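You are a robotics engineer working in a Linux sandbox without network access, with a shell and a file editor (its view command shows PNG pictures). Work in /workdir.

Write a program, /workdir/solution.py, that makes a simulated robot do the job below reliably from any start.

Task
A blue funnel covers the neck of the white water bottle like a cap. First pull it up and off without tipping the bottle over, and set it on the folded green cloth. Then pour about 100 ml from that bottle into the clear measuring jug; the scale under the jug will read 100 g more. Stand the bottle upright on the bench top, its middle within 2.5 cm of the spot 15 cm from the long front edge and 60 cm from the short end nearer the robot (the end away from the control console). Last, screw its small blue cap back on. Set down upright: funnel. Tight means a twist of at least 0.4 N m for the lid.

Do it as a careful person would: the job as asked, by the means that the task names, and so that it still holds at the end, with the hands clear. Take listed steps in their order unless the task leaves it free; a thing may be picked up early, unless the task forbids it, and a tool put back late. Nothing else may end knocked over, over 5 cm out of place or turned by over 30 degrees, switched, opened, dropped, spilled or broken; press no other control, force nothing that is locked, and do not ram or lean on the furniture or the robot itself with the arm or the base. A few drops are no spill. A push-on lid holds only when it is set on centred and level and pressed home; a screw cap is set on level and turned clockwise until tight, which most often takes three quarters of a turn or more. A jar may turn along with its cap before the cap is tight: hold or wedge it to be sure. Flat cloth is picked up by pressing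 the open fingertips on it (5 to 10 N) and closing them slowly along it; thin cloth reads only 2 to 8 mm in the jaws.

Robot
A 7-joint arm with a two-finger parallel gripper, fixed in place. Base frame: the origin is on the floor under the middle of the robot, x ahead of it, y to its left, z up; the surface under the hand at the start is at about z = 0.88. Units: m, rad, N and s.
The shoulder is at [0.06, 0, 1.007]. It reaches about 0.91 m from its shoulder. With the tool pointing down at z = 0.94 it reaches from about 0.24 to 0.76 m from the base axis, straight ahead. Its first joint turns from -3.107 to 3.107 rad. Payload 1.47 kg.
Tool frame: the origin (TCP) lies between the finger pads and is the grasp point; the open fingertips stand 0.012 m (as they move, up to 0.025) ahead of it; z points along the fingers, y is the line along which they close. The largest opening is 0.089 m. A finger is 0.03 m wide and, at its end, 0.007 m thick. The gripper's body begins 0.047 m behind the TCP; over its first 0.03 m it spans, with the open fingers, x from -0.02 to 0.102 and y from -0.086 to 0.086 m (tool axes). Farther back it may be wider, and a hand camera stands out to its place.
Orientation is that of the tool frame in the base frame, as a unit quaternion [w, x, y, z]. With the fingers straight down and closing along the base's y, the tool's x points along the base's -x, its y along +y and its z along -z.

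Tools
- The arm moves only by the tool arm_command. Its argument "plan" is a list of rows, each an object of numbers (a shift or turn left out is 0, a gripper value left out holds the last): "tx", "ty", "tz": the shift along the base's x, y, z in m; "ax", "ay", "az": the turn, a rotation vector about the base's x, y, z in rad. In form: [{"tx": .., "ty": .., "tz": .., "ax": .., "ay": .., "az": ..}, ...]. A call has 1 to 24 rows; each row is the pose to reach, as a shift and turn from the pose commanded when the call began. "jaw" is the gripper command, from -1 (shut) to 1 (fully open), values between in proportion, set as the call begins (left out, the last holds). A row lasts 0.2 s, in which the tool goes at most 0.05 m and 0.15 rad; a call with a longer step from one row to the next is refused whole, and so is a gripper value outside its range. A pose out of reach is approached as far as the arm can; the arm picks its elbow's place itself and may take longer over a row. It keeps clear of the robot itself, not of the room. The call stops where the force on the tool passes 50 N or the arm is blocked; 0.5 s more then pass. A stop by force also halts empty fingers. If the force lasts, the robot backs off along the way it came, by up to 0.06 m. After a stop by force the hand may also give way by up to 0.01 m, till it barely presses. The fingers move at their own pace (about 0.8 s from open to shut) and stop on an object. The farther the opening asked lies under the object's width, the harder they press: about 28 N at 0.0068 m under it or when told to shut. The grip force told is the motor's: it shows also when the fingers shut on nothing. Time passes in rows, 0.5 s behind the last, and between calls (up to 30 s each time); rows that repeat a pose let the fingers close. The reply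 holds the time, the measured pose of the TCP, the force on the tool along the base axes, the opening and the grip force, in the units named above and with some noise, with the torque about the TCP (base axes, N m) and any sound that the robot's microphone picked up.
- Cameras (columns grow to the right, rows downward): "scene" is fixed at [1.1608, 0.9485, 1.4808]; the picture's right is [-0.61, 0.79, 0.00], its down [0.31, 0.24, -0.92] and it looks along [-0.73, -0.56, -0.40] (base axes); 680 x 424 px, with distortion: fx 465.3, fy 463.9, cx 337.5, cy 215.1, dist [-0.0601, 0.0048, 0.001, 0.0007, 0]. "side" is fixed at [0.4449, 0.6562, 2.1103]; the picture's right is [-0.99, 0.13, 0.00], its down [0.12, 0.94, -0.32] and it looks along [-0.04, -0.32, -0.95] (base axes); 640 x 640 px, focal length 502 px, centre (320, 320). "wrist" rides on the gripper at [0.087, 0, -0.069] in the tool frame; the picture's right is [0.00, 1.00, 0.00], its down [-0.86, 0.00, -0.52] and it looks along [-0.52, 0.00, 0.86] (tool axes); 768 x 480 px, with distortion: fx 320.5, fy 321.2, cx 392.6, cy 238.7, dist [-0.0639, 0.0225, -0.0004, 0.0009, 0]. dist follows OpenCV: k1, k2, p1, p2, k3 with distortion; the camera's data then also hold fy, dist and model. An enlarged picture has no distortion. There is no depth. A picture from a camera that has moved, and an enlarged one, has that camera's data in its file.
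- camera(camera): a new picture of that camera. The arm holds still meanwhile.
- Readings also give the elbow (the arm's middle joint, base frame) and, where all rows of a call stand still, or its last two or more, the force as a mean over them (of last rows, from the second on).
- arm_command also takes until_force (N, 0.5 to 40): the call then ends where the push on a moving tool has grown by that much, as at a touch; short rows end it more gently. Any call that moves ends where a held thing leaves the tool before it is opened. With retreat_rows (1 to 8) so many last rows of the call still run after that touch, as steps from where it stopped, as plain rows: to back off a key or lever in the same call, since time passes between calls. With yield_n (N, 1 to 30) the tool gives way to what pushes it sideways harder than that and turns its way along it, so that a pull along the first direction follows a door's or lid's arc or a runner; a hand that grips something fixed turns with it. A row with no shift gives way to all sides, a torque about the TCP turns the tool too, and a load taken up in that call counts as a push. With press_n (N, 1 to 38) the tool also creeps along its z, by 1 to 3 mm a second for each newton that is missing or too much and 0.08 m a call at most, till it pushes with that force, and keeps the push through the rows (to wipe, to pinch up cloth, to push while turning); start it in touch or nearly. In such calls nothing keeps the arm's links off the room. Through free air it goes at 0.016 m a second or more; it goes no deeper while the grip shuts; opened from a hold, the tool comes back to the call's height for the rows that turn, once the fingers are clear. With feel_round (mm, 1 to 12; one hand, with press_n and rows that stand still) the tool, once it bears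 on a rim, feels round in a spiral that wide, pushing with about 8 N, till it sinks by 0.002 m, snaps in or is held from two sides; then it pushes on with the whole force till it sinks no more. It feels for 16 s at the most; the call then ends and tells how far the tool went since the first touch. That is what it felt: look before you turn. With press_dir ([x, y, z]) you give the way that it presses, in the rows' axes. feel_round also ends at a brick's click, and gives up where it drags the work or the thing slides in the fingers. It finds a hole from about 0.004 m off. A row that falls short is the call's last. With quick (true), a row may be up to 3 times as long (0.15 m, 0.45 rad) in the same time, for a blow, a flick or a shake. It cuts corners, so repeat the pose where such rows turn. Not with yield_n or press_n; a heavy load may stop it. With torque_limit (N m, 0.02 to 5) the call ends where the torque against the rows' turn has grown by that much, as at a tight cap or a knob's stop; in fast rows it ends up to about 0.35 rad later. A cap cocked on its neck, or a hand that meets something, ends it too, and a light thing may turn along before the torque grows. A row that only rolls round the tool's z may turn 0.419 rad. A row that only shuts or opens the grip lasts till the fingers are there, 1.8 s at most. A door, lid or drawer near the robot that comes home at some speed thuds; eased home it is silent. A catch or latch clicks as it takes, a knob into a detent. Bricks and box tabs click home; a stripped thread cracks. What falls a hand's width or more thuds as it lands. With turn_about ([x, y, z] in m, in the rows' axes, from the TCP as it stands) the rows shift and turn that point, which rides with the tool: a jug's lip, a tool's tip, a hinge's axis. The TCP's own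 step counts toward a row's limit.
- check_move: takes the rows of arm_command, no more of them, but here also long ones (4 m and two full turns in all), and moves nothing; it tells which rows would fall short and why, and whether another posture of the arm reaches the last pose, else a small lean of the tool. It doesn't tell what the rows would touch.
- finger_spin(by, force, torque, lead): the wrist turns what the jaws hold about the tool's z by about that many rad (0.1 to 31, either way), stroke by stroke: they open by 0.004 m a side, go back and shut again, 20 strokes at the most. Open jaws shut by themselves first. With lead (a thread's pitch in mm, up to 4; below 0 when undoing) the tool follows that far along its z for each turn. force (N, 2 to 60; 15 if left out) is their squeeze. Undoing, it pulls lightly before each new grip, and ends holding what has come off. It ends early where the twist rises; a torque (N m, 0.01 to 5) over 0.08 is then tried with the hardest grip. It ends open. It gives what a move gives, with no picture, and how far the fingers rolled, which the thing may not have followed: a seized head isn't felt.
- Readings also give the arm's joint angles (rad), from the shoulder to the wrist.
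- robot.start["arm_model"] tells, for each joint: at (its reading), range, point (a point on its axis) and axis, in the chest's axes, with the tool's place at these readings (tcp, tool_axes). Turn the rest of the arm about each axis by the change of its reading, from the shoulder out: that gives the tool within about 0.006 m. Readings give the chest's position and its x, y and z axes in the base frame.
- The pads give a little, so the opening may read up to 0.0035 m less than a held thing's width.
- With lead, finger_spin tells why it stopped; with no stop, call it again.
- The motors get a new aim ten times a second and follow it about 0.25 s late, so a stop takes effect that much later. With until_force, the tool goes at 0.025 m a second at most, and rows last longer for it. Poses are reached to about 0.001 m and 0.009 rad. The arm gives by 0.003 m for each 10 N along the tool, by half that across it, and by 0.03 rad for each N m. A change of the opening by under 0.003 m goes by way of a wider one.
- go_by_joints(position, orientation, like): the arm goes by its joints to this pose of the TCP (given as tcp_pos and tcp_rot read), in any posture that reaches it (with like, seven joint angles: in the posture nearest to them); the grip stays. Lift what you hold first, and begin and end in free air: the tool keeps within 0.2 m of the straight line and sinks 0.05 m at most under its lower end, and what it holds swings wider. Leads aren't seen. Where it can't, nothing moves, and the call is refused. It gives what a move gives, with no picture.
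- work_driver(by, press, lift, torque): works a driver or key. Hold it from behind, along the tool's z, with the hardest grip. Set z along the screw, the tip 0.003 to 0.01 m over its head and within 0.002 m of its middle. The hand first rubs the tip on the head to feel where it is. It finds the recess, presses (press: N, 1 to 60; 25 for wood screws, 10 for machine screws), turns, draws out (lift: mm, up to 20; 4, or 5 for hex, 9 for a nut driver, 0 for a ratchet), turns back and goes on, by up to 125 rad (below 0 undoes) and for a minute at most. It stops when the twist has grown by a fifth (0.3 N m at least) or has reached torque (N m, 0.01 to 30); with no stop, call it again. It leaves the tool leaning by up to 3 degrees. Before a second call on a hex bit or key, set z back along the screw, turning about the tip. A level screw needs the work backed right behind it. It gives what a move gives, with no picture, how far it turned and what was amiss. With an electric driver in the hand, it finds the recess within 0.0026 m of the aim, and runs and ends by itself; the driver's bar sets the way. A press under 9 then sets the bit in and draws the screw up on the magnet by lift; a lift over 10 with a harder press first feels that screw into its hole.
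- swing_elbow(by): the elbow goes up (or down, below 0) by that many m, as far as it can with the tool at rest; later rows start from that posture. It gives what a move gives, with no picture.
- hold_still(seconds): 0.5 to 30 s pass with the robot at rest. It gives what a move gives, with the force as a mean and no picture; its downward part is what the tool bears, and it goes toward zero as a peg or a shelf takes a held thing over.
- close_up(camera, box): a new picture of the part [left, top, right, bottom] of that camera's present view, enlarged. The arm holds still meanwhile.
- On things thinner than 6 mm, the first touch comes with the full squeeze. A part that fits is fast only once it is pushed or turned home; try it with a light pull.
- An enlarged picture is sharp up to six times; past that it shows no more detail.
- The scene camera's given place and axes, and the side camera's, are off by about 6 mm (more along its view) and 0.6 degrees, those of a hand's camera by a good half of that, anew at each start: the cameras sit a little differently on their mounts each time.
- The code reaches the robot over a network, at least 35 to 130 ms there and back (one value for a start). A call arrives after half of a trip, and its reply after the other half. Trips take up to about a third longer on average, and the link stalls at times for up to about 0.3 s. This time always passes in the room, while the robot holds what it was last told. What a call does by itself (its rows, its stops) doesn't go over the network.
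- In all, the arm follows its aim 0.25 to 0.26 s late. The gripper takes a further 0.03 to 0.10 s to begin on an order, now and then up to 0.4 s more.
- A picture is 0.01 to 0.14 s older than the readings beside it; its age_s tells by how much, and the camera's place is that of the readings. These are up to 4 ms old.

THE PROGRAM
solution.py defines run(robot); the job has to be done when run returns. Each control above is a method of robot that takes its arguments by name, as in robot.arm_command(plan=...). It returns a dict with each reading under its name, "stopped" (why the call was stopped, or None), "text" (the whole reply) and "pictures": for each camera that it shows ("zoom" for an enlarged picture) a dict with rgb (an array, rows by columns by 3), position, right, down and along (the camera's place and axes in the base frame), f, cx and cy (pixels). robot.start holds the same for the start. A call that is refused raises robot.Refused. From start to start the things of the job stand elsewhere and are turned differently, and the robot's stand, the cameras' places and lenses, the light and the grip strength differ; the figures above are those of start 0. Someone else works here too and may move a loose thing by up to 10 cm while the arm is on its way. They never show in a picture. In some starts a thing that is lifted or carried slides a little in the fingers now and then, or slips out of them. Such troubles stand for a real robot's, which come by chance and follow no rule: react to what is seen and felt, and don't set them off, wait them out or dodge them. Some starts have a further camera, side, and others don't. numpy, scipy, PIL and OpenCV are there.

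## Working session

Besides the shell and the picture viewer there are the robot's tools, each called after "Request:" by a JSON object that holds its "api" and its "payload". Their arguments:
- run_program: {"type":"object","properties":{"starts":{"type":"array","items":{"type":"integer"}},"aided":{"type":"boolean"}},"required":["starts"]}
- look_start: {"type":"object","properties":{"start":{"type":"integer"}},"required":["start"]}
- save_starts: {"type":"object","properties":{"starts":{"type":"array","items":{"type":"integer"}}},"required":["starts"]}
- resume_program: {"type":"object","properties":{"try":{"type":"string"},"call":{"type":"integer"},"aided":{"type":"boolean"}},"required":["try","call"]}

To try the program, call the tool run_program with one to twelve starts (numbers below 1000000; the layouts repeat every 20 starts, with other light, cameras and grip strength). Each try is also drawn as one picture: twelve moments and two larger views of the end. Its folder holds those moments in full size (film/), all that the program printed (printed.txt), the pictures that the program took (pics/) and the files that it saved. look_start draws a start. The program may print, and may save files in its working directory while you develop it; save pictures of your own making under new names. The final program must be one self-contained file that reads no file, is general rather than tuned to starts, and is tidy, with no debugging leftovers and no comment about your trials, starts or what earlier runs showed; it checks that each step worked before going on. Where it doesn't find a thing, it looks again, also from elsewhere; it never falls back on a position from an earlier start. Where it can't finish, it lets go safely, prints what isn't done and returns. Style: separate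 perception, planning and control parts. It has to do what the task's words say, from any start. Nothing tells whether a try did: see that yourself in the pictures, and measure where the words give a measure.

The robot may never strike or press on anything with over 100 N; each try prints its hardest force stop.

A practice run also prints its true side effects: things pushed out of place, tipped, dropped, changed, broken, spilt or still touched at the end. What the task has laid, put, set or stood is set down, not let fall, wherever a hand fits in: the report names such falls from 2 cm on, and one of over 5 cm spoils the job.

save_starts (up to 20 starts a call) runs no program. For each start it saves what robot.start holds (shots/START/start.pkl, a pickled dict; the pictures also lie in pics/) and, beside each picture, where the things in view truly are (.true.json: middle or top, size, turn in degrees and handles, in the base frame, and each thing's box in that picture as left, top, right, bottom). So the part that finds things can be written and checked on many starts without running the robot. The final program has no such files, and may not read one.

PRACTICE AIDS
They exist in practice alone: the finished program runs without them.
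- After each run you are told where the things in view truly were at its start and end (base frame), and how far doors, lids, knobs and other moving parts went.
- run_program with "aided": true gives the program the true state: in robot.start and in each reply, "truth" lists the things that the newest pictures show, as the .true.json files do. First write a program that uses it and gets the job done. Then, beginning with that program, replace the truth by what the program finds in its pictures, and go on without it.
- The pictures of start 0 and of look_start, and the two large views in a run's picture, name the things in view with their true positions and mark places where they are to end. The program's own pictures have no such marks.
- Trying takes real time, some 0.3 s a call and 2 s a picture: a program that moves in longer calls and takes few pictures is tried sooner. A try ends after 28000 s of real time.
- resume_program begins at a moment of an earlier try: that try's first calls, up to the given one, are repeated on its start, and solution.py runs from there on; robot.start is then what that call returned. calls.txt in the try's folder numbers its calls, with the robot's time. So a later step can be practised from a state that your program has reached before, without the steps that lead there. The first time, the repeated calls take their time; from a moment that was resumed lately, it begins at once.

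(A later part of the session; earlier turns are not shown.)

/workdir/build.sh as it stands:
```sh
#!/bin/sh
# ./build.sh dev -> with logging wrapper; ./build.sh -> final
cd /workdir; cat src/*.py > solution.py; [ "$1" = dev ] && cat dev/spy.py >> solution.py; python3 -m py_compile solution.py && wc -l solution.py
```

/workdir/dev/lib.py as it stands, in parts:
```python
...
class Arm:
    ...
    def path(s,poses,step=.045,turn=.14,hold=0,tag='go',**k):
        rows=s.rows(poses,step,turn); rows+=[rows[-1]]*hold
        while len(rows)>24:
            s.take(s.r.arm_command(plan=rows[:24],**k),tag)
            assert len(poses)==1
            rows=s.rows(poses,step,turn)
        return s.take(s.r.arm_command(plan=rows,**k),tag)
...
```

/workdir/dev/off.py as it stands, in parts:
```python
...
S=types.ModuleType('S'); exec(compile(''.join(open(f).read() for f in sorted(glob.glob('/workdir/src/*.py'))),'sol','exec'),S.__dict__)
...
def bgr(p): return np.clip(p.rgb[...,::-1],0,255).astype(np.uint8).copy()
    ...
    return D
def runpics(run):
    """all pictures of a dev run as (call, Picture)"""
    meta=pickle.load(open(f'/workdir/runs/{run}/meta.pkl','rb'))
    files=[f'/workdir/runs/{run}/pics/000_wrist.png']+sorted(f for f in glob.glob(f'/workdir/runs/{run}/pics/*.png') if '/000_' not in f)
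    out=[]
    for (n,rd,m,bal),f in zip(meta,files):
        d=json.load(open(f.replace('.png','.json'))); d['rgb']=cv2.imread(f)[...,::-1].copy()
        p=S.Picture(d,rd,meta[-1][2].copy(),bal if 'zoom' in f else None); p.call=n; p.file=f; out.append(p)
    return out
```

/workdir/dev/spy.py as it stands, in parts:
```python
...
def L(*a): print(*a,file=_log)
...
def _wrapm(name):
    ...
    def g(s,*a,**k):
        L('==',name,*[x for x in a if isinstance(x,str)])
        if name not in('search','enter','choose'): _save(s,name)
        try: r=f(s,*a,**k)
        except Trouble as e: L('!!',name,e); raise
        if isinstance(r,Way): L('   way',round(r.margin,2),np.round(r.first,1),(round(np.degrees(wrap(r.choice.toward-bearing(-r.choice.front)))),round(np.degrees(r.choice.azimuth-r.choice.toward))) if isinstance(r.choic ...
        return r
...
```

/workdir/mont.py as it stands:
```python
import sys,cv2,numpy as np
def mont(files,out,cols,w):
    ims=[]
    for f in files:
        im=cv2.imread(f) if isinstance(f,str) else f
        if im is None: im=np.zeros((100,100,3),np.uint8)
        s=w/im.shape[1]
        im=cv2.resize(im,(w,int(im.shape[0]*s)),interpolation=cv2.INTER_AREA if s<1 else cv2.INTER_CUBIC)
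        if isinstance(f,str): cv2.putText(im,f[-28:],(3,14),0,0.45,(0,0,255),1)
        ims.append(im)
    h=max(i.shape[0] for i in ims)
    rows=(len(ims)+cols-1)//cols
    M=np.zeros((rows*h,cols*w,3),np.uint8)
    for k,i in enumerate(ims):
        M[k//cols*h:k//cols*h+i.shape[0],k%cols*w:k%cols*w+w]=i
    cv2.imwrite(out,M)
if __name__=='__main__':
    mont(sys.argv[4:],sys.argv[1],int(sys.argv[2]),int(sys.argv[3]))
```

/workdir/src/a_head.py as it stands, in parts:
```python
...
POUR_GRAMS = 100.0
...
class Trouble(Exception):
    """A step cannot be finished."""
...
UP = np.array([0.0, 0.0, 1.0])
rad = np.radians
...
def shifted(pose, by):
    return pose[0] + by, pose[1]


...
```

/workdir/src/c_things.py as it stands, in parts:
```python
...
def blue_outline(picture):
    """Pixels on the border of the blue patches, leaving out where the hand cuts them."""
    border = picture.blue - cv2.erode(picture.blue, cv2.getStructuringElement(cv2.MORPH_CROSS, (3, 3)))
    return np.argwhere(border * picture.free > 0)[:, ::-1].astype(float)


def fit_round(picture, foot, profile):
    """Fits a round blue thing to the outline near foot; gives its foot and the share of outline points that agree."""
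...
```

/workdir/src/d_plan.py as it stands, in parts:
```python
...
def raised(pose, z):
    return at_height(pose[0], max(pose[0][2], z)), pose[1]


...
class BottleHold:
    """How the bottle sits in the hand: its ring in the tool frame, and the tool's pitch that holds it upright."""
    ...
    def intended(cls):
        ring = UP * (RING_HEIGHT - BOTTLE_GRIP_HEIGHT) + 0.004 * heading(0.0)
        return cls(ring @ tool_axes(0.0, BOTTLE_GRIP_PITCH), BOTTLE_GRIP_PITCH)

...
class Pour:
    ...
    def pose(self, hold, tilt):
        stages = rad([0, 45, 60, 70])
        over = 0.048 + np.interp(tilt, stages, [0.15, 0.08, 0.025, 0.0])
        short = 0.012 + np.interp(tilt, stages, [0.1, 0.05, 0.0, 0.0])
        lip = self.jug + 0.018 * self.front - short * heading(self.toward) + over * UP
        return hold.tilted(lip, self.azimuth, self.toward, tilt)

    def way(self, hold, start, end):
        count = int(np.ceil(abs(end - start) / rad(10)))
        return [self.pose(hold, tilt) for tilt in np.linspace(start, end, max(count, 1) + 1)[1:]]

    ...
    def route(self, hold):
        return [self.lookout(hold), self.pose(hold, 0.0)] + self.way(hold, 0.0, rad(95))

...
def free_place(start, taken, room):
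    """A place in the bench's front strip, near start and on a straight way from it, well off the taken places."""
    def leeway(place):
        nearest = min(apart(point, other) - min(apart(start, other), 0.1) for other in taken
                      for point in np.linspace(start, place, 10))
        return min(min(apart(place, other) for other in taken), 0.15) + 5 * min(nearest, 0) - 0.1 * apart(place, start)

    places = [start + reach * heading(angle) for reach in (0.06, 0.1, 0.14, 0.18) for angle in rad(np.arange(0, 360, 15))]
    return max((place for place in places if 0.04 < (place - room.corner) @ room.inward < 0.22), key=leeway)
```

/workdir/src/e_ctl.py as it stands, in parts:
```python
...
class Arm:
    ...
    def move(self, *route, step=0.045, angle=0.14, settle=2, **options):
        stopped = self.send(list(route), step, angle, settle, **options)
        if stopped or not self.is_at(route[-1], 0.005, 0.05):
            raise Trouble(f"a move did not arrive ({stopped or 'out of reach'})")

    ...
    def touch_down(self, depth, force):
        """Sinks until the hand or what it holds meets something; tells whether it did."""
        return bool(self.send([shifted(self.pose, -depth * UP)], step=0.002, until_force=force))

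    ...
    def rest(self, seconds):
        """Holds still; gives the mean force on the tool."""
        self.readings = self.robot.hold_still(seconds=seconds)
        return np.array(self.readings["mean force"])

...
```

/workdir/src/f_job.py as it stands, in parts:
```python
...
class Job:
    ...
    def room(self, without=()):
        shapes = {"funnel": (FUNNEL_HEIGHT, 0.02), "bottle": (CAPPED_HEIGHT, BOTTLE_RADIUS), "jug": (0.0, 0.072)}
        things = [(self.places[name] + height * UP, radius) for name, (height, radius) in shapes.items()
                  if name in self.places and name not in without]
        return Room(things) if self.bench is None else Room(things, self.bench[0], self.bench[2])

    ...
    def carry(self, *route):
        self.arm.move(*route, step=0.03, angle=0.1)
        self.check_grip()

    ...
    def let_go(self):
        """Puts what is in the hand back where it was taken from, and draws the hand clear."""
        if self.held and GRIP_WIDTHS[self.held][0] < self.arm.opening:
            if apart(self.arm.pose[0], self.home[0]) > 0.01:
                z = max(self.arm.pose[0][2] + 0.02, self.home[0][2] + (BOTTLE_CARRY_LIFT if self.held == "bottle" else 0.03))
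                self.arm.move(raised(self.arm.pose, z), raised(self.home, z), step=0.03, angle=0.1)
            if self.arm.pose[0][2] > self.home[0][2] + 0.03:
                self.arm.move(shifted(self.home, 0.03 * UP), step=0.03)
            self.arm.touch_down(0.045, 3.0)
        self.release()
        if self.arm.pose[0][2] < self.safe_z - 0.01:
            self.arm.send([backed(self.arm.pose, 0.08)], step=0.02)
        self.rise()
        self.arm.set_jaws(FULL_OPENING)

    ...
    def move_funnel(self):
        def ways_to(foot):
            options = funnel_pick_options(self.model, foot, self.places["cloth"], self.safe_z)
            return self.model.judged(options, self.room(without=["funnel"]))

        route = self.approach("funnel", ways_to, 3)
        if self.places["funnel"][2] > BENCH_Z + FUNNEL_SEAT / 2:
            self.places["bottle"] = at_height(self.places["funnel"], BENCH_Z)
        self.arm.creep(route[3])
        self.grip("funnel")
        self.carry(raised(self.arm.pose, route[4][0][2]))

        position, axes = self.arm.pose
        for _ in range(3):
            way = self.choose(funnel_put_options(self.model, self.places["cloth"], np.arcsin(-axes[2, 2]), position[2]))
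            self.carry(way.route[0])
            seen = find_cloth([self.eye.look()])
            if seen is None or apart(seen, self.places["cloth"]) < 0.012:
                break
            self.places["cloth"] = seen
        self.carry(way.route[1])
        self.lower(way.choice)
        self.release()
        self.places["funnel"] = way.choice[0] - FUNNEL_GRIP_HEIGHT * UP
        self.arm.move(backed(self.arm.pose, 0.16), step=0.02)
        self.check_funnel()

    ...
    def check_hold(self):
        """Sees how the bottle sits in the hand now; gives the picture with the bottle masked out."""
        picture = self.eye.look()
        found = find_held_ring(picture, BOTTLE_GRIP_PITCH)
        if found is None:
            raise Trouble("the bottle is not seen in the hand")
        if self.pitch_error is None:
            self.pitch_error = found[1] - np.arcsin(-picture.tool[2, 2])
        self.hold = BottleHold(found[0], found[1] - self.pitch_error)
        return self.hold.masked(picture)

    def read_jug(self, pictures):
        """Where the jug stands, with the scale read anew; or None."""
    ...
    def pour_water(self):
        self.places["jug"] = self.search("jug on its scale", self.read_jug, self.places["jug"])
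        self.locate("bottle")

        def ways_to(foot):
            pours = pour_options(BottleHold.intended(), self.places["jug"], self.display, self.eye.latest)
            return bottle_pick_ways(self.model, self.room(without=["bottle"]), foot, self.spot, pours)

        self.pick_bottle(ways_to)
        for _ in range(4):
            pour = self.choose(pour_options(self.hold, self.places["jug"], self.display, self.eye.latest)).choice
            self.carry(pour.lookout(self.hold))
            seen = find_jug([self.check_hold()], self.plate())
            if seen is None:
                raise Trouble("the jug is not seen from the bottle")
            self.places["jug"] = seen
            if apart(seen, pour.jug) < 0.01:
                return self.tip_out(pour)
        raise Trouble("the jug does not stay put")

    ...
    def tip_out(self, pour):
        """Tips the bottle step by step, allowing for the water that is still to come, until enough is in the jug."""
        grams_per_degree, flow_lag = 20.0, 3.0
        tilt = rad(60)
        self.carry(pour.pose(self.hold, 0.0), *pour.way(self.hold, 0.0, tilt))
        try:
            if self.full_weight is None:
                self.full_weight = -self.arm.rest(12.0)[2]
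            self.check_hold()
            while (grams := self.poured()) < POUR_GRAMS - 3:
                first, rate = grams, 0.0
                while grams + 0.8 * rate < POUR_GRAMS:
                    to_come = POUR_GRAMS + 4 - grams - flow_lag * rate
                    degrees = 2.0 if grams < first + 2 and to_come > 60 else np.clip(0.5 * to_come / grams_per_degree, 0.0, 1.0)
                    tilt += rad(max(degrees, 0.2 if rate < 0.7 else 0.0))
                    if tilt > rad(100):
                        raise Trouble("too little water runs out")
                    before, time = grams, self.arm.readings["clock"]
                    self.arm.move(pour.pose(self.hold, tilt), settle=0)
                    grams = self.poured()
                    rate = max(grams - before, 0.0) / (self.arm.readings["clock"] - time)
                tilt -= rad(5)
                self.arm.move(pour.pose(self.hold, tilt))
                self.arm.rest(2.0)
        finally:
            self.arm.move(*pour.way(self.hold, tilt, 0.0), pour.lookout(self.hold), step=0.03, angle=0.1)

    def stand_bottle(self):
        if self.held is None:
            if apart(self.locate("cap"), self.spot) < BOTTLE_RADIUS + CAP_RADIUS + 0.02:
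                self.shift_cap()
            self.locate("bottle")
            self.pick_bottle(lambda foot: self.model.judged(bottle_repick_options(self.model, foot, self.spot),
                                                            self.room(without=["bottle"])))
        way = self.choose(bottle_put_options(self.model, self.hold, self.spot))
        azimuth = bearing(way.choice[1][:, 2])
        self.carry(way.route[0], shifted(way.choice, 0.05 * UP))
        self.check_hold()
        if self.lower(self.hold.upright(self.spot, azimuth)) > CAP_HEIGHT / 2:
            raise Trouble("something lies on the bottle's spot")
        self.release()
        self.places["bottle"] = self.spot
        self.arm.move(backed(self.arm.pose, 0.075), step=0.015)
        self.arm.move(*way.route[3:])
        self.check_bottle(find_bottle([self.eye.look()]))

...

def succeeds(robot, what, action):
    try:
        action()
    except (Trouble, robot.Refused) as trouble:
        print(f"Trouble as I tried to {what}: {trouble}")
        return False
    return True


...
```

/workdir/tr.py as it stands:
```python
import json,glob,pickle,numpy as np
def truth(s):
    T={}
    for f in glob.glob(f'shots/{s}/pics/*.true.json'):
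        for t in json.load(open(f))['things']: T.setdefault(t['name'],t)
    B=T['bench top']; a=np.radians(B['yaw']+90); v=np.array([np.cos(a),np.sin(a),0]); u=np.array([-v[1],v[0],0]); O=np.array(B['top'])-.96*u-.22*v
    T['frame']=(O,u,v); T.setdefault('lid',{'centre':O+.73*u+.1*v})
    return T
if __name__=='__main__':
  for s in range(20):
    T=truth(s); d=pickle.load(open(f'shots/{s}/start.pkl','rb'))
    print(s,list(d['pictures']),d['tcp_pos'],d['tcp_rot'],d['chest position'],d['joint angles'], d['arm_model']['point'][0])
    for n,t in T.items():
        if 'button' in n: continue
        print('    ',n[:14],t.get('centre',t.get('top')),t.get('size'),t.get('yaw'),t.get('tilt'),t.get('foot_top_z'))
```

View /workdir/v/a.png

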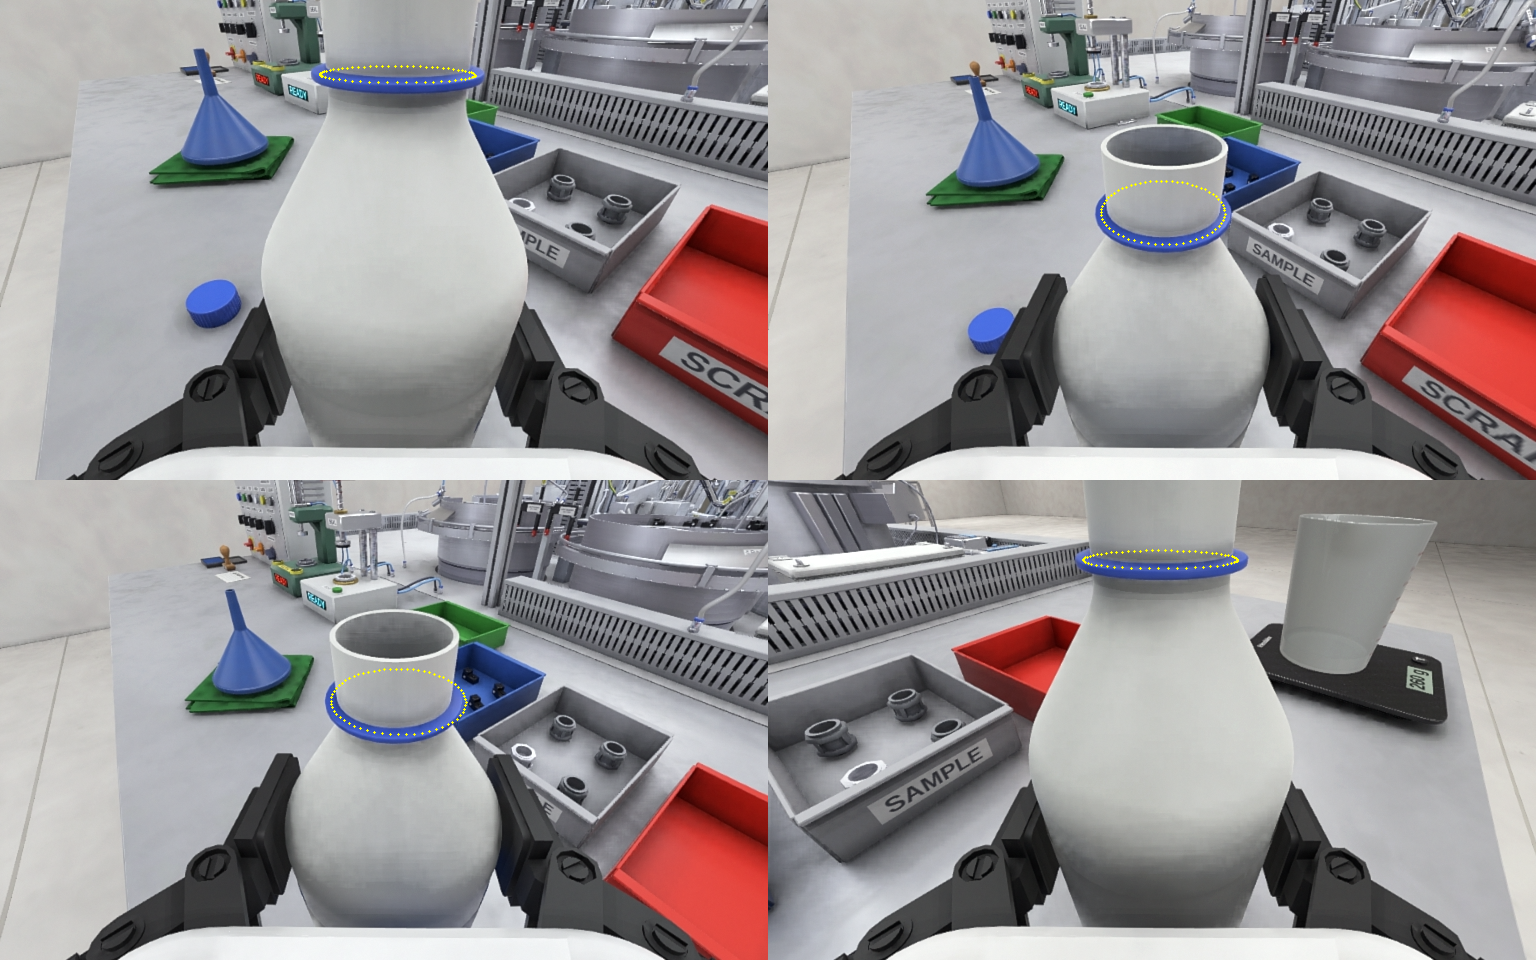

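```bash
cd /workdir && python3 - <<'E'
p='src/f_job.py'
s=open(p).read()
def rep(a,b):
    global s
    assert s.count(a)==1,a
    s=s.replace(a,b)
rep('''            if self.arm.pose[0][2] > self.home[0][2] + 0.03:
                self.arm.move(shifted(self.home, 0.03 * UP), step=0.03)
            self.arm.touch_down(0.045, 3.0)
''','''            if self.arm.pose[0][2] > self.home[0][2] + 0.05:
                self.arm.move(shifted(self.home, 0.05 * UP), step=0.03)
            self.arm.touch_down(self.arm.pose[0][2] - self.home[0][2] + 0.015, 3.0)
''')
rep('''        self.carry(raised(self.arm.pose, route[4][0][2]))

    def check_hold(self):
''','''        self.carry(raised(self.arm.pose, route[4][0][2]))
        self.check_hold()

    def check_hold(self, slide=0.012):
''')
rep('''        self.hold = BottleHold(found[0], found[1] - self.pitch_error)
''','''        self.hold = BottleHold(found[0], found[1] - self.pitch_error)
        if self.hold.ring[0] < BottleHold.intended().ring[0] - slide:
            raise Trouble("the bottle has slid down in the fingers")
''')
rep('''        self.carry(way.route[0], shifted(way.choice, 0.05 * UP))
        self.check_hold()
''','''        self.carry(way.route[0], shifted(way.choice, 0.05 * UP))
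        self.check_hold(slide=np.inf)
''')
rep('''        grams_per_degree, flow_lag = 20.0, 3.0
''','''        grams_per_degree, flow_lag, stream_push = 20.0, 3.0, 3.0
''')
rep("< POUR_GRAMS - 3:","< POUR_GRAMS - 4:")
rep("while grams + 0.8 * rate < POUR_GRAMS:","while grams + 0.8 * rate < POUR_GRAMS + stream_push * min(rate, 1.0):")
rep("to_come = POUR_GRAMS + 4 - grams - flow_lag * rate","to_come = POUR_GRAMS + stream_push + 4 - grams - flow_lag * rate")
rep('''                tilt -= rad(5)
                self.arm.move(pour.pose(self.hold, tilt))
                self.arm.rest(2.0)
''','''                self.arm.move(pour.pose(self.hold, tilt - rad(5)))
                self.arm.rest(2.0)
                tilt -= rad(1.5)
''')
rep('''def succeeds(robot, what, action):
    try:
        action()
    except (Trouble, robot.Refused) as trouble:''','''def succeeds(what, action):
    try:
        action()
    except Exception as trouble:''')
rep('''        for _ in range(4):
            if succeeds(robot, what, step):
                break
            succeeds(robot, "let go", job.let_go)''','''        for _ in range(6):
            if succeeds(what, step):
                break
            succeeds("let go", job.let_go)''')
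open(p,'w').write(s)
p='src/d_plan.py'
s=open(p).read()
rep('''    return max((place for place in places if 0.04 < (place - room.corner) @ room.inward < 0.22), key=leeway)''',
'''    return max(places, key=lambda place: leeway(place) - 10 * max(abs((place - room.corner) @ room.inward - 0.13) - 0.09, 0))''')
open(p,'w').write(s)
p='dev/spy.py'
s=open(p).read()
rep("except Trouble as e: L('!!',name,e); raise","except Trouble as e: L('!!',name,e); raise\n        except Exception as e: L('!!',name,'CRASH',_tb.format_exc()); raise")
open(p,'w').write(s)
E
./build.sh dev
```

```text
1750 solution.py
```

Request:
{"api": "run_program", "payload": {"starts": [108,110,111,112,113,114,115,116,117,118,119,120], "aided": true}}

```text
start 108: the program ran to its end; ended at 433 s after 284 calls; force stops 0; side effects: none; picture: runs/026_start108/film.png
truly, at the start (base frame, m): funnel middle [0.461, 0.235, 1.069], turned -13.0 degrees; folded cleaning cloth middle [0.509, 0.646, 0.89], turned 117.0 degrees; rinse water bottle middle [0.451, 0.237, 0.974], turned -13.0 degrees; measuring jug middle [0.488, -0.165, 0.97], turned -90.0 degrees; bench top top [0.55, 0.55, 0.88], turned -90.0 degrees; kitchen scale tare button middle [0.384, -0.205, 0.899], slid to -0.0 (shut 0.0, open 0.002); kitchen scale middle [0.47, -0.15, 0.889], turned -90.0 degrees
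truly, at the end (base frame, m): funnel middle [0.518, 0.637, 0.963], turned -9.0 degrees; folded cleaning cloth middle [0.509, 0.646, 0.89], turned 117.0 degrees; rinse water bottle middle [0.485, 0.191, 0.974], turned -110.0 degrees; measuring jug middle [0.488, -0.165, 0.97], turned -90.0 degrees; bench top top [0.55, 0.55, 0.88], turned -90.0 degrees; lid middle [0.485, 0.191, 1.064], turned 172.0 degrees; kitchen scale middle [0.47, -0.15, 0.889], turned -90.0 degrees; kitchen scale tare button middle [0.384, -0.205, 0.899], slid to -0.0 (shut 0.0, open 0.002)
truly, parts that move: kitchen scale tare button slides from 0 (shut) to 2 (open) mm: -0 at the start, -0 to -0 on the way, -0 at the end; seal test button slides from 0 (shut) to 4 (open) mm: -0 at the start, -0 to -0 on the way, -0 at the end; right press button slides from 0 (shut) to 4 (open) mm: -0 at the start, -0 to -0 on the way, -0 at the end
Done.

start 110: the program ran to its end; ended at 349 s after 239 calls; force stops 0; side effects: none; picture: runs/026_start110/film.png
truly, at the start (base frame, m): funnel middle [0.454, 0.033, 1.069], turned -84.0 degrees; folded cleaning cloth middle [0.414, 0.629, 0.89], turned 166.0 degrees; rinse water bottle middle [0.453, 0.043, 0.974], turned -84.0 degrees; measuring jug middle [0.488, -0.165, 0.97], turned -90.0 degrees; bench top top [0.55, 0.55, 0.88], turned -90.0 degrees; kitchen scale tare button middle [0.384, -0.205, 0.899], slid to -0.0 (shut 0.0, open 0.002); kitchen scale middle [0.47, -0.15, 0.889], turned -90.0 degrees
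truly, at the end (base frame, m): funnel middle [0.423, 0.623, 0.963], turned -31.0 degrees; folded cleaning cloth middle [0.414, 0.629, 0.89], turned 166.0 degrees; rinse water bottle middle [0.484, 0.189, 0.974], turned -96.0 degrees; measuring jug middle [0.488, -0.165, 0.97], turned -90.0 degrees; bench top top [0.55, 0.55, 0.88], turned -90.0 degrees; lid middle [0.484, 0.189, 1.064], turned -121.0 degrees; kitchen scale middle [0.47, -0.15, 0.889], turned -90.0 degrees; kitchen scale tare button middle [0.384, -0.205, 0.899], slid to -0.0 (shut 0.0, open 0.002)
truly, parts that move: kitchen scale tare button slides from 0 (shut) to 2 (open) mm: -0 at the start, -0 to -0 on the way, -0 at the end; seal test button slides from 0 (shut) to 4 (open) mm: -0 at the start, -0 to -0 on the way, -0 at the end
Done.

start 111: the program ran to its end; ended at 324 s after 222 calls; force stops 0; side effects: none; picture: runs/026_start111/film.png
truly, at the start (base frame, m): funnel middle [0.426, 0.226, 1.069], turned 34.0 degrees; folded cleaning cloth middle [0.028, 0.697, 0.89], turned 59.0 degrees; rinse water bottle middle [0.417, 0.221, 0.974], turned 34.0 degrees; measuring jug middle [0.603, 0.087, 0.97], turned -45.0 degrees; bench top top [0.141, 0.636, 0.88], turned -45.0 degrees; lid middle [0.219, 0.389, 0.888], turned -45.0 degrees
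truly, at the end (base frame, m): funnel middle [0.027, 0.703, 0.963], turned 95.0 degrees; folded cleaning cloth middle [0.028, 0.697, 0.89], turned 59.0 degrees; rinse water bottle middle [0.346, 0.337, 0.974], turned 23.0 degrees; measuring jug middle [0.603, 0.087, 0.97], turned -45.0 degrees; bench top top [0.141, 0.636, 0.88], turned -45.0 degrees; lid middle [0.346, 0.337, 1.064], turned -76.0 degrees
truly, parts that move: kitchen scale tare button slides from 0 (shut) to 2 (open) mm: -0 at the start, -0 to -0 on the way, -0 at the end; seal test button slides from 0 (shut) to 4 (open) mm: -0 at the start, -0 to -0 on the way, -0 at the end; pressure plate slides from 0 (shut) to 52 (open) mm: 0 at the start, 0 to 0 on the way, 0 at the end; sealing pad slides from 0 (shut) to 4 (open) mm: -0 at the start, -0 to -0 on the way, -0 at the end; sealing screw turns from 0 (shut) to 1980 (open) degrees: 0 at the start, 0 to 0 on the way, 0 at the end
Done.

start 112: the program ran to its end; ended at 410 s after 264 calls; force stops 0; side effects: none; picture: runs/026_start112/film.png
truly, at the start (base frame, m): funnel middle [0.472, -0.295, 1.069], turned 1.0 degrees; folded cleaning cloth middle [0.875, 0.198, 0.89], turned -128.0 degrees; rinse water bottle middle [0.462, -0.295, 0.974], turned 1.0 degrees; measuring jug middle [0.299, -0.461, 0.97], turned -135.0 degrees; bench top top [0.849, 0.0, 0.88], turned -135.0 degrees
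truly, at the end (base frame, m): funnel middle [0.875, 0.203, 0.963], turned 52.0 degrees; folded cleaning cloth middle [0.875, 0.198, 0.89], turned -128.0 degrees; rinse water bottle middle [0.537, -0.209, 0.974], turned -16.0 degrees; measuring jug middle [0.299, -0.461, 0.97], turned -135.0 degrees; bench top top [0.849, 0.0, 0.88], turned -135.0 degrees; lid middle [0.537, -0.209, 1.064], turned -165.0 degrees; kitchen scale middle [0.297, -0.438, 0.889], turned -135.0 degrees; kitchen scale tare button middle [0.197, -0.416, 0.899], slid to -0.0 (shut 0.0, open 0.002)
truly, parts that move: kitchen scale tare button slides from 0 (shut) to 2 (open) mm: -0 at the start, -0 to -0 on the way, -0 at the end; seal test button slides from 0 (shut) to 4 (open) mm: -0 at the start, -0 to -0 on the way, -0 at the end; right press button slides from 0 (shut) to 4 (open) mm: -0 at the start, -0 to -0 on the way, -0 at the end
Trouble as I tried to set the cap on: a move did not arrive (out of reach)
Done.

start 113: the program ran to its end; ended at 338 s after 221 calls; force stops 0; side effects: none; picture: runs/026_start113/film.png
truly, at the start (base frame, m): funnel middle [0.443, 0.259, 1.069], turned 55.0 degrees; folded cleaning cloth middle [0.077, 0.692, 0.89], turned 126.0 degrees; rinse water bottle middle [0.437, 0.25, 0.974], turned 55.0 degrees; measuring jug middle [0.603, 0.087, 0.97], turned -45.0 degrees; bench top top [0.141, 0.636, 0.88], turned -45.0 degrees; kitchen scale tare button middle [0.558, -0.015, 0.899], slid to -0.0 (shut 0.0, open 0.002); kitchen scale middle [0.58, 0.085, 0.889], turned -45.0 degrees
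truly, at the end (base frame, m): funnel middle [0.079, 0.692, 0.963], turned 109.0 degrees; folded cleaning cloth middle [0.077, 0.692, 0.89], turned 126.0 degrees; rinse water bottle middle [0.357, 0.329, 0.974], turned 28.0 degrees; measuring jug middle [0.603, 0.087, 0.97], turned -45.0 degrees; bench top top [0.141, 0.636, 0.88], turned -45.0 degrees; lid middle [0.357, 0.329, 1.064], turned -91.0 degrees
truly, parts that move: kitchen scale tare button slides from 0 (shut) to 2 (open) mm: -0 at the start, -0 to -0 on the way, -0 at the end; seal test button slides from 0 (shut) to 4 (open) mm: -0 at the start, -0 to -0 on the way, -0 at the end
Done.

start 114: the program ran to its end; ended at 327 s after 227 calls; force stops 0; side effects: none; picture: runs/026_start114/film.png
truly, at the start (base frame, m): funnel middle [0.469, 0.092, 1.069], turned -22.0 degrees; folded cleaning cloth middle [0.508, 0.659, 0.89], turned -177.0 degrees; rinse water bottle middle [0.46, 0.096, 0.974], turned -22.0 degrees; measuring jug middle [0.488, -0.065, 0.97], turned -90.0 degrees; bench top top [0.55, 0.65, 0.88], turned -90.0 degrees
truly, at the end (base frame, m): funnel middle [0.517, 0.654, 0.963], turned 25.0 degrees; folded cleaning cloth middle [0.508, 0.659, 0.89], turned -177.0 degrees; rinse water bottle middle [0.483, 0.29, 0.974], turned -29.0 degrees; measuring jug middle [0.488, -0.065, 0.97], turned -90.0 degrees; bench top top [0.55, 0.65, 0.88], turned -90.0 degrees; lid middle [0.483, 0.29, 1.064], turned -113.0 degrees; kitchen scale middle [0.47, -0.05, 0.889], turned -90.0 degrees; kitchen scale tare button middle [0.384, -0.105, 0.899], slid to -0.0 (shut 0.0, open 0.002)
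truly, parts that move: kitchen scale tare button slides from 0 (shut) to 2 (open) mm: -0 at the start, -0 to -0 on the way, -0 at the end; seal test button slides from 0 (shut) to 4 (open) mm: -0 at the start, -0 to -0 on the way, -0 at the end
Done.

start 115: the program ran to its end; ended at 551 s after 360 calls; force stops 0; side effects: none; picture: runs/026_start115/film.png
truly, at the start (base frame, m): funnel middle [0.478, 0.172, 1.069], turned 42.0 degrees; folded cleaning cloth middle [0.516, 0.677, 0.89], turned -59.0 degrees; rinse water bottle middle [0.47, 0.165, 0.974], turned 42.0 degrees; measuring jug middle [0.488, -0.165, 0.97], turned -90.0 degrees; bench top top [0.55, 0.55, 0.88], turned -90.0 degrees
truly, at the end (base frame, m): funnel middle [0.515, 0.677, 0.963], turned 75.0 degrees; folded cleaning cloth middle [0.516, 0.677, 0.89], turned -59.0 degrees; rinse water bottle middle [0.481, 0.19, 0.974], turned 45.0 degrees; measuring jug middle [0.488, -0.165, 0.97], turned -90.0 degrees; bench top top [0.55, 0.55, 0.88], turned -90.0 degrees; lid middle [0.435, 0.325, 0.888], turned -91.0 degrees; connector housing middle [0.698, 0.352, 0.891], turned -87.0 degrees; connector housing middle [0.698, 0.41, 0.891], turned -99.0 degrees; valve body middle [0.705, 0.25, 0.894], turned -90.0 degrees; valve body middle [0.705, 0.19, 0.895], turned -73.0 degrees; connector housing middle [0.748, 0.352, 0.891], turned -105.0 degrees; housing tray middle [0.75, 0.38, 0.902], turned -90.0 degrees; connector housing middle [0.748, 0.41, 0.891], turned -82.0 degrees; sample tray middle [0.75, 0.22, 0.902], turned -90.0 degrees
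truly, parts that move: kitchen scale tare button slides from 0 (shut) to 2 (open) mm: -0 at the start, -0 to -0 on the way, -0 at the end; seal test button slides from 0 (shut) to 4 (open) mm: -0 at the start, -0 to -0 on the way, -0 at the end; pressure plate slides from 0 (shut) to 52 (open) mm: 0 at the start, 0 to 0 on the way, 0 at the end; sealing screw turns from 0 (shut) to 1980 (open) degrees: 0 at the start, 0 to 0 on the way, 0 at the end; sealing pad slides from 0 (shut) to 4 (open) mm: -0 at the start, -0 to -0 on the way, -0 at the end; right press button slides from 0 (shut) to 4 (open) mm: -0 at the start, -0 to -0 on the way, -0 at the end
Trouble as I tried to set the cap on: cap and neck are not seen together
Trouble as I tried to set the cap on: cap and neck are not seen together
Trouble as I tried to set the cap on: cap and neck are not seen together
Trouble as I tried to set the cap on: cap and neck are not seen together
Trouble as I tried to set the cap on: cap and neck are not seen together
Trouble as I tried to set the cap on: no way found for the arm
Not done: set the cap on; screw the cap tight

start 116: the program ran to its end; ended at 334 s after 227 calls; force stops 0; side effects: none; picture: runs/026_start116/film.png
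truly, at the start (base frame, m): funnel middle [0.479, 0.174, 1.069], turned 164.0 degrees; folded cleaning cloth middle [0.507, 0.683, 0.89], turned -92.0 degrees; rinse water bottle middle [0.489, 0.171, 0.974], turned 164.0 degrees; measuring jug middle [0.488, -0.115, 0.97], turned -90.0 degrees; bench top top [0.55, 0.6, 0.88], turned -90.0 degrees
truly, at the end (base frame, m): funnel middle [0.497, 0.672, 0.963], turned -161.0 degrees; folded cleaning cloth middle [0.507, 0.683, 0.89], turned -92.0 degrees; rinse water bottle middle [0.484, 0.239, 0.974], turned 141.0 degrees; measuring jug middle [0.488, -0.115, 0.97], turned -90.0 degrees; bench top top [0.55, 0.6, 0.88], turned -90.0 degrees; lid middle [0.484, 0.239, 1.064], turned -121.0 degrees; kitchen scale middle [0.47, -0.1, 0.889], turned -90.0 degrees; kitchen scale tare button middle [0.384, -0.155, 0.899], slid to -0.0 (shut 0.0, open 0.002)
truly, parts that move: kitchen scale tare button slides from 0 (shut) to 2 (open) mm: -0 at the start, -0 to -0 on the way, -0 at the end; seal test button slides from 0 (shut) to 4 (open) mm: -0 at the start, -0 to -0 on the way, -0 at the end; pressure plate slides from 0 (shut) to 52 (open) mm: 0 at the start, 0 to 0 on the way, 0 at the end; sealing pad slides from 0 (shut) to 4 (open) mm: -0 at the start, -0 to -0 on the way, -0 at the end; sealing screw turns from 0 (shut) to 1980 (open) degrees: 0 at the start, 0 to 0 on the way, 0 at the end
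Done.

start 117: the program ran to its end; ended at 324 s after 220 calls; force stops 0; side effects: none; picture: runs/026_start117/film.png
truly, at the start (base frame, m): funnel middle [0.527, 0.134, 1.069], turned 12.0 degrees; folded cleaning cloth middle [0.017, 0.589, 0.89], turned 151.0 degrees; rinse water bottle middle [0.518, 0.132, 0.974], turned 12.0 degrees; measuring jug middle [0.674, 0.017, 0.97], turned -45.0 degrees; bench top top [0.212, 0.566, 0.88], turned -45.0 degrees
truly, at the end (base frame, m): funnel middle [0.03, 0.59, 0.963], turned 35.0 degrees; folded cleaning cloth middle [0.017, 0.589, 0.89], turned 151.0 degrees; rinse water bottle middle [0.423, 0.263, 0.974], turned 5.0 degrees; measuring jug middle [0.674, 0.017, 0.97], turned -45.0 degrees; bench top top [0.212, 0.566, 0.88], turned -45.0 degrees; lid middle [0.423, 0.263, 1.064], turned -89.0 degrees
truly, parts that move: kitchen scale tare button slides from 0 (shut) to 2 (open) mm: -0 at the start, -0 to -0 on the way, -0 at the end; seal test button slides from 0 (shut) to 4 (open) mm: -0 at the start, -0 to -0 on the way, -0 at the end; pressure plate slides from 0 (shut) to 52 (open) mm: 0 at the start, 0 to 0 on the way, 0 at the end; sealing screw turns from 0 (shut) to 1980 (open) degrees: 0 at the start, 0 to 0 on the way, 0 at the end; sealing pad slides from 0 (shut) to 4 (open) mm: -0 at the start, -0 to -0 on the way, -0 at the end; right press button slides from 0 (shut) to 4 (open) mm: -0 at the start, -0 to -0 on the way, -0 at the end
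Done.

start 118: the program ran to its end; ended at 416 s after 268 calls; force stops 0; side effects: none; picture: runs/026_start118/film.png
truly, at the start (base frame, m): funnel middle [0.528, 0.187, 1.069], turned -21.0 degrees; folded cleaning cloth middle [0.595, 0.617, 0.89], turned -168.0 degrees; rinse water bottle middle [0.519, 0.191, 0.974], turned -21.0 degrees; measuring jug middle [0.538, -0.165, 0.97], turned -90.0 degrees; bench top top [0.6, 0.55, 0.88], turned -90.0 degrees
truly, at the end (base frame, m): funnel middle [0.605, 0.607, 0.963], turned 5.0 degrees; folded cleaning cloth middle [0.595, 0.617, 0.89], turned -168.0 degrees; rinse water bottle middle [0.53, 0.193, 0.974], turned -61.0 degrees; measuring jug middle [0.538, -0.165, 0.97], turned -90.0 degrees; bench top top [0.6, 0.55, 0.88], turned -90.0 degrees; lid middle [0.53, 0.193, 1.064], turned -131.0 degrees; kitchen scale middle [0.52, -0.15, 0.889], turned -90.0 degrees; kitchen scale tare button middle [0.434, -0.205, 0.899], slid to -0.0 (shut 0.0, open 0.002)
truly, parts that move: seal test button slides from 0 (shut) to 4 (open) mm: -0 at the start, -0 to -0 on the way, -0 at the end; pressure plate slides from 0 (shut) to 52 (open) mm: 0 at the start, 0 to 0 on the way, 0 at the end; sealing pad slides from 0 (shut) to 4 (open) mm: -0 at the start, -0 to -0 on the way, -0 at the end; sealing screw turns from 0 (shut) to 1980 (open) degrees: 0 at the start, 0 to 0 on the way, 0 at the end; kitchen scale tare button slides from 0 (shut) to 2 (open) mm: -0 at the start, -0 to -0 on the way, -0 at the end
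Trouble as I tried to set the cap on: no way found for the arm
Done.

start 119: the program ran to its end; ended at 407 s after 265 calls; force stops 0; side effects: none; picture: runs/026_start119/film.png
truly, at the start (base frame, m): funnel middle [0.568, 0.136, 1.069], turned -99.0 degrees; folded cleaning cloth middle [0.532, 0.636, 0.89], turned 50.0 degrees; rinse water bottle middle [0.57, 0.146, 0.974], turned -99.0 degrees; measuring jug middle [0.588, -0.165, 0.97], turned -90.0 degrees; bench top top [0.65, 0.55, 0.88], turned -90.0 degrees
truly, at the end (base frame, m): funnel middle [0.536, 0.621, 0.963], turned -56.0 degrees; folded cleaning cloth middle [0.532, 0.636, 0.89], turned 50.0 degrees; rinse water bottle middle [0.582, 0.189, 0.974], turned -136.0 degrees; measuring jug middle [0.588, -0.165, 0.97], turned -90.0 degrees; bench top top [0.65, 0.55, 0.88], turned -90.0 degrees; lid middle [0.582, 0.189, 1.064], turned -90.0 degrees; kitchen scale middle [0.57, -0.15, 0.889], turned -90.0 degrees; kitchen scale tare button middle [0.484, -0.205, 0.899], slid to -0.0 (shut 0.0, open 0.002)
truly, parts that move: kitchen scale tare button slides from 0 (shut) to 2 (open) mm: -0 at the start, -0 to -0 on the way, -0 at the end; seal test button slides from 0 (shut) to 4 (open) mm: -0 at the start, -0 to -0 on the way, -0 at the end
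Trouble as I tried to set the cap on: cap and neck are not seen together
Done.

start 120: the program ran to its end; ended at 367 s after 271 calls; force stops 0; side effects: none; picture: runs/026_start120/film.png
truly, at the start (base frame, m): funnel middle [0.509, 0.173, 1.069], turned 104.0 degrees; folded cleaning cloth middle [0.484, 0.742, 0.89], turned 101.0 degrees; rinse water bottle middle [0.511, 0.163, 0.974], turned 104.0 degrees; measuring jug middle [0.538, -0.115, 0.97], turned -90.0 degrees; bench top top [0.6, 0.6, 0.88], turned -90.0 degrees
truly, at the end (base frame, m): funnel middle [0.47, 0.734, 0.963], turned 144.0 degrees; folded cleaning cloth middle [0.484, 0.742, 0.89], turned 101.0 degrees; rinse water bottle middle [0.529, 0.239, 0.974], turned 83.0 degrees; measuring jug middle [0.538, -0.115, 0.97], turned -90.0 degrees; bench top top [0.6, 0.6, 0.88], turned -90.0 degrees; lid middle [0.529, 0.239, 1.064], turned -117.0 degrees; kitchen scale middle [0.52, -0.1, 0.889], turned -90.0 degrees; kitchen scale tare button middle [0.434, -0.155, 0.899], slid to -0.0 (shut 0.0, open 0.002)
truly, parts that move: kitchen scale tare button slides from 0 (shut) to 2 (open) mm: -0 at the start, -0 to -0 on the way, -0 at the end; seal test button slides from 0 (shut) to 4 (open) mm: -0 at the start, -0 to -0 on the way, -0 at the end; sealing screw turns from 0 (shut) to 1980 (open) degrees: 0 at the start, 0 to 0 on the way, 0 at the end
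Done.
```

```bash
cd /workdir; python3 dev/rep.py 026 | cut -c1-200; for s in 115 119; do echo -- $s; grep -E "find_held_cap|find_bottle" runs/026_start$s/log.txt | tail -n +6 | tr '\n' ' ' | sed 's/ \+/ /g' | cut -c1-900; echo; done
```

```text
026_start108 scale ['263', '260'] 19 probes 1 ['0.14 no', '0.14@3', '0.45 no', '0.45 no', '0.44@3'] ring [(61, 80, -2, 3)]
026_start110 scale ['261', '257'] 20 probes 4 ['0.14@20', '0.45@7'] ring [(61, 80, -5, 2)]
026_start111 scale ['264', '260'] 20 probes 1 ['0.14@20', '0.45@5'] ring [(61, 80, -3, 2)]
026_start112 scale ['270', '266'] 20 probes 1 ['0.14@20', '0.45@5'] ring [(59, 78, -6, 2)]
      168:set_cap_on a move did not arrive (out of reach)
026_start113 scale ['261', '256'] 19 probes 1 ['0.14@21', '0.45@5'] ring [(61, 81, -5, 2)]
026_start114 scale ['261', '260'] 19 probes 2 ['0.14@20', '0.45@5'] ring [(65, 81, -5, 1)]
026_start115 scale ['264', '259'] 20 probes 4 [] ring [(61, 81, -4, 1)]
      178:set_cap_on cap and neck are not seen together
      358:enter no way found for the arm
026_start116 scale ['262', '259'] 20 probes 1 ['0.14@20', '0.45@5'] ring [(61, 81, -5, 2), (71, 74, -14, 11), (132, 66, -14, 10)]
026_start117 scale ['263', '259'] 19 probes 1 ['0.14@21', '0.45@6'] ring [(58, 82, -5, 2)]
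026_start118 scale ['258', '258'] 18 probes 2 ['0.14@21', '0.45 no', '0.45@3'] ring [(61, 82, -2, 2), (126, 70, -8, 8)]
      151:enter no way found for the arm
026_start119 scale ['262', '267'] 22 probes 1 ['0.14@21', '0.45@6'] ring [(62, 80, -2, 2), (139, 79, -8, 7)]
      173:set_cap_on cap and neck are not seen together
026_start120 scale ['262', '262'] 20 probes 9 ['0.14@20', '0.45@5'] ring [(61, 83, -4, -1)]
-- 115
 > find_bottle [0.4818 0.1914 0.88 ] > find_bottle [0.4814 0.1911 0.88 ] > find_held_cap [0.4839 0.1923 1.0924] > find_bottle [0.4812 0.1914 0.88 ] > find_held_cap None > find_bottle [0.4821 0.1917 0.88 ] > find_bottle [0.4815 0.1911 0.88 ] > find_held_cap None > find_bottle [0.482 0.1916 0.88 ] > find_bottle [0.4817 0.191 0.88 ] > find_held_cap None > find_bottle [0.4819 0.1914 0.88 ] > find_bottle [0.4814 0.1911 0.88 ] > find_held_cap None > find_bottle [0.4821 0.1916 0.88 ] > find_bottle [0.4816 0.1912 0.88 ] > find_held_cap None > find_bottle [0.4818 0.1917 0.88 ] 

-- 119
 > find_bottle [0.5795 0.1877 0.88 ] > find_bottle [0.5783 0.1872 0.88 ] > find_held_cap None > find_bottle [0.5796 0.1877 0.88 ] > find_bottle [0.5784 0.1873 0.88 ] > find_held_cap [0.5798 0.1862 1.0936] 
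```

```bash
cd /workdir && cat > dev/t33.py <<'E'
from off import *
import re,os
ims=[]
for d in sorted(glob.glob('/workdir/runs/02[56]_start*')):
    run=os.path.basename(d); calls=[];n=0
    for l in open(d+'/log.txt'):
        k=re.match(r' (\d+) ',l)
        if k: n=int(k[1])
        if 'find_held_cap' in l: calls.append((n,l.strip()[15:]))
    if not calls: continue
    ps={p.call:p for p in runpics(run,[c for c,_ in calls])}
    for c,l in calls:
        p=ps[c]; hang=.0265
        f,a=S.fit_round(p,p.tcp-hang*S.UP,S.CAP_PROFILE); print(run,c,l,round(a,2),np.round(1000*(f-p.tcp)@p.tool,1),p.opening)
        if (run,c) in [(run,calls[0][0]),(run,calls[-1][0])] and run[-3:] in('115','119'):
            im=bgr(p); o=S.blue_outline(p).astype(int); im[p.free==0]//=2; im[o[:,1],o[:,0]]=(0,255,255); ims.append(im)
cv2.imwrite('/workdir/v/a.png',np.vstack([np.hstack(ims[i:i+2]) for i in (0,2)]))
E
python3 - <<'E'
p='/workdir/dev/off.py'
s=open(p).read()
s=s.replace("def runpics(run):","def runpics(run,calls=None):").replace("    for (n,rd,m,bal),f in zip(meta,files):\n","    for (n,rd,m,bal),f in zip(meta,files):\n        if calls is not None and n not in calls: continue\n")
open(p,'w').write(s)
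E
cd dev; python3 t33.py
```

```text
025_start101 251  [0.474  0.2402 1.0925] 1.0 [-5.1 -0.3 26.5] 0.0332
025_start102 162  [0.4834 0.2621 1.0934] 1.0 [-4.  -1.2 26.5] 0.0331
025_start104 255  [0.4337 0.043  1.0933] 1.0 [-1.4 -0.2 26.5] 0.0326
025_start105 162  [ 0.478  -0.0139  1.0931] 1.0 [-0.6  1.8 26.5] 0.0332
025_start106 257  [0.531  0.1902 1.0928] 1.0 [-3.  -0.1 26.5] 0.0334
025_start107 196  [0.4135 0.3366 1.0937] 1.0 [-0.5 -0.9 26.5] 0.0337
025_start109 187  [0.4173 0.1801 1.0925] 1.0 [-2.3  2.5 26.5] 0.033
025_start109 205  [0.4176 0.1818 1.0929] 1.0 [-5.2  3.1 26.5] 0.033
025_start109 219  [0.4212 0.1815 1.0924] 1.0 [-4.3  2.8 26.5] 0.033
026_start108 162  [0.4854 0.1893 1.0923] 0.94 [ 1.2  2.5 26.5] 0.0335
026_start110 163  [0.4736 0.1866 1.0931] 1.0 [-7.4 -1.3 26.5] 0.0337
026_start110 179  [0.4718 0.186  1.0929] 1.0 [-7.6 -1.  26.5] 0.0337
026_start111 166  [0.345  0.3332 1.0932] 1.0 [-1.5 -0.1 26.5] 0.0331
026_start112 206  [ 0.5278 -0.2031  1.0933] 1.0 [-4.   2.4 26.5] 0.0338
026_start113 160  [0.3539 0.327  1.094 ] 0.99 [-1.1  2.2 26.5] 0.0334
026_start114 164  [0.4857 0.2878 1.0923] 0.93 [ 1.2  2.7 26.5] 0.0332
026_start115 166  [0.4839 0.1923 1.0924] 0.69 [ 2.1 -0.5 26.5] 0.0336
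026_start115 178  None 0.08 [ 8.2  0.5 26.5] 0.0336
026_start115 221  None 0.39 [ 6.   0.2 26.5] 0.0337
026_start115 257  None 0.58 [ 5.   0.1 26.5] 0.0335
026_start115 294  None 0.31 [ 9.1  0.8 26.5] 0.0334
026_start115 330  None 0.76 [ 3.4  1.8 26.5] 0.0336
026_start116 169  [0.4824 0.232  1.0921] 1.0 [-3.6  1.6 26.5] 0.0335
026_start117 157  [0.4189 0.2643 1.0926] 1.0 [-1.2 -0.4 26.5] 0.0335
026_start118 179  [0.5321 0.189  1.0929] 0.9 [ 1.   2.8 26.5] 0.0337
026_start119 173  None 0.21 [ 6.9  1.  26.5] 0.0331
026_start119 206  [0.5798 0.1862 1.0936] 1.0 [-1.5  1.2 26.5] 0.0333
026_start120 164  [0.5393 0.2415 1.0926] 1.0 [ 6.   2.7 26.5] 0.0337
026_start120 185  [0.5377 0.2411 1.0925] 1.0 [ 5.9  3.1 26.5] 0.0337
026_start120 202  [0.5395 0.2414 1.0916] 1.0 [ 6.3  3.  26.5] 0.0337
```

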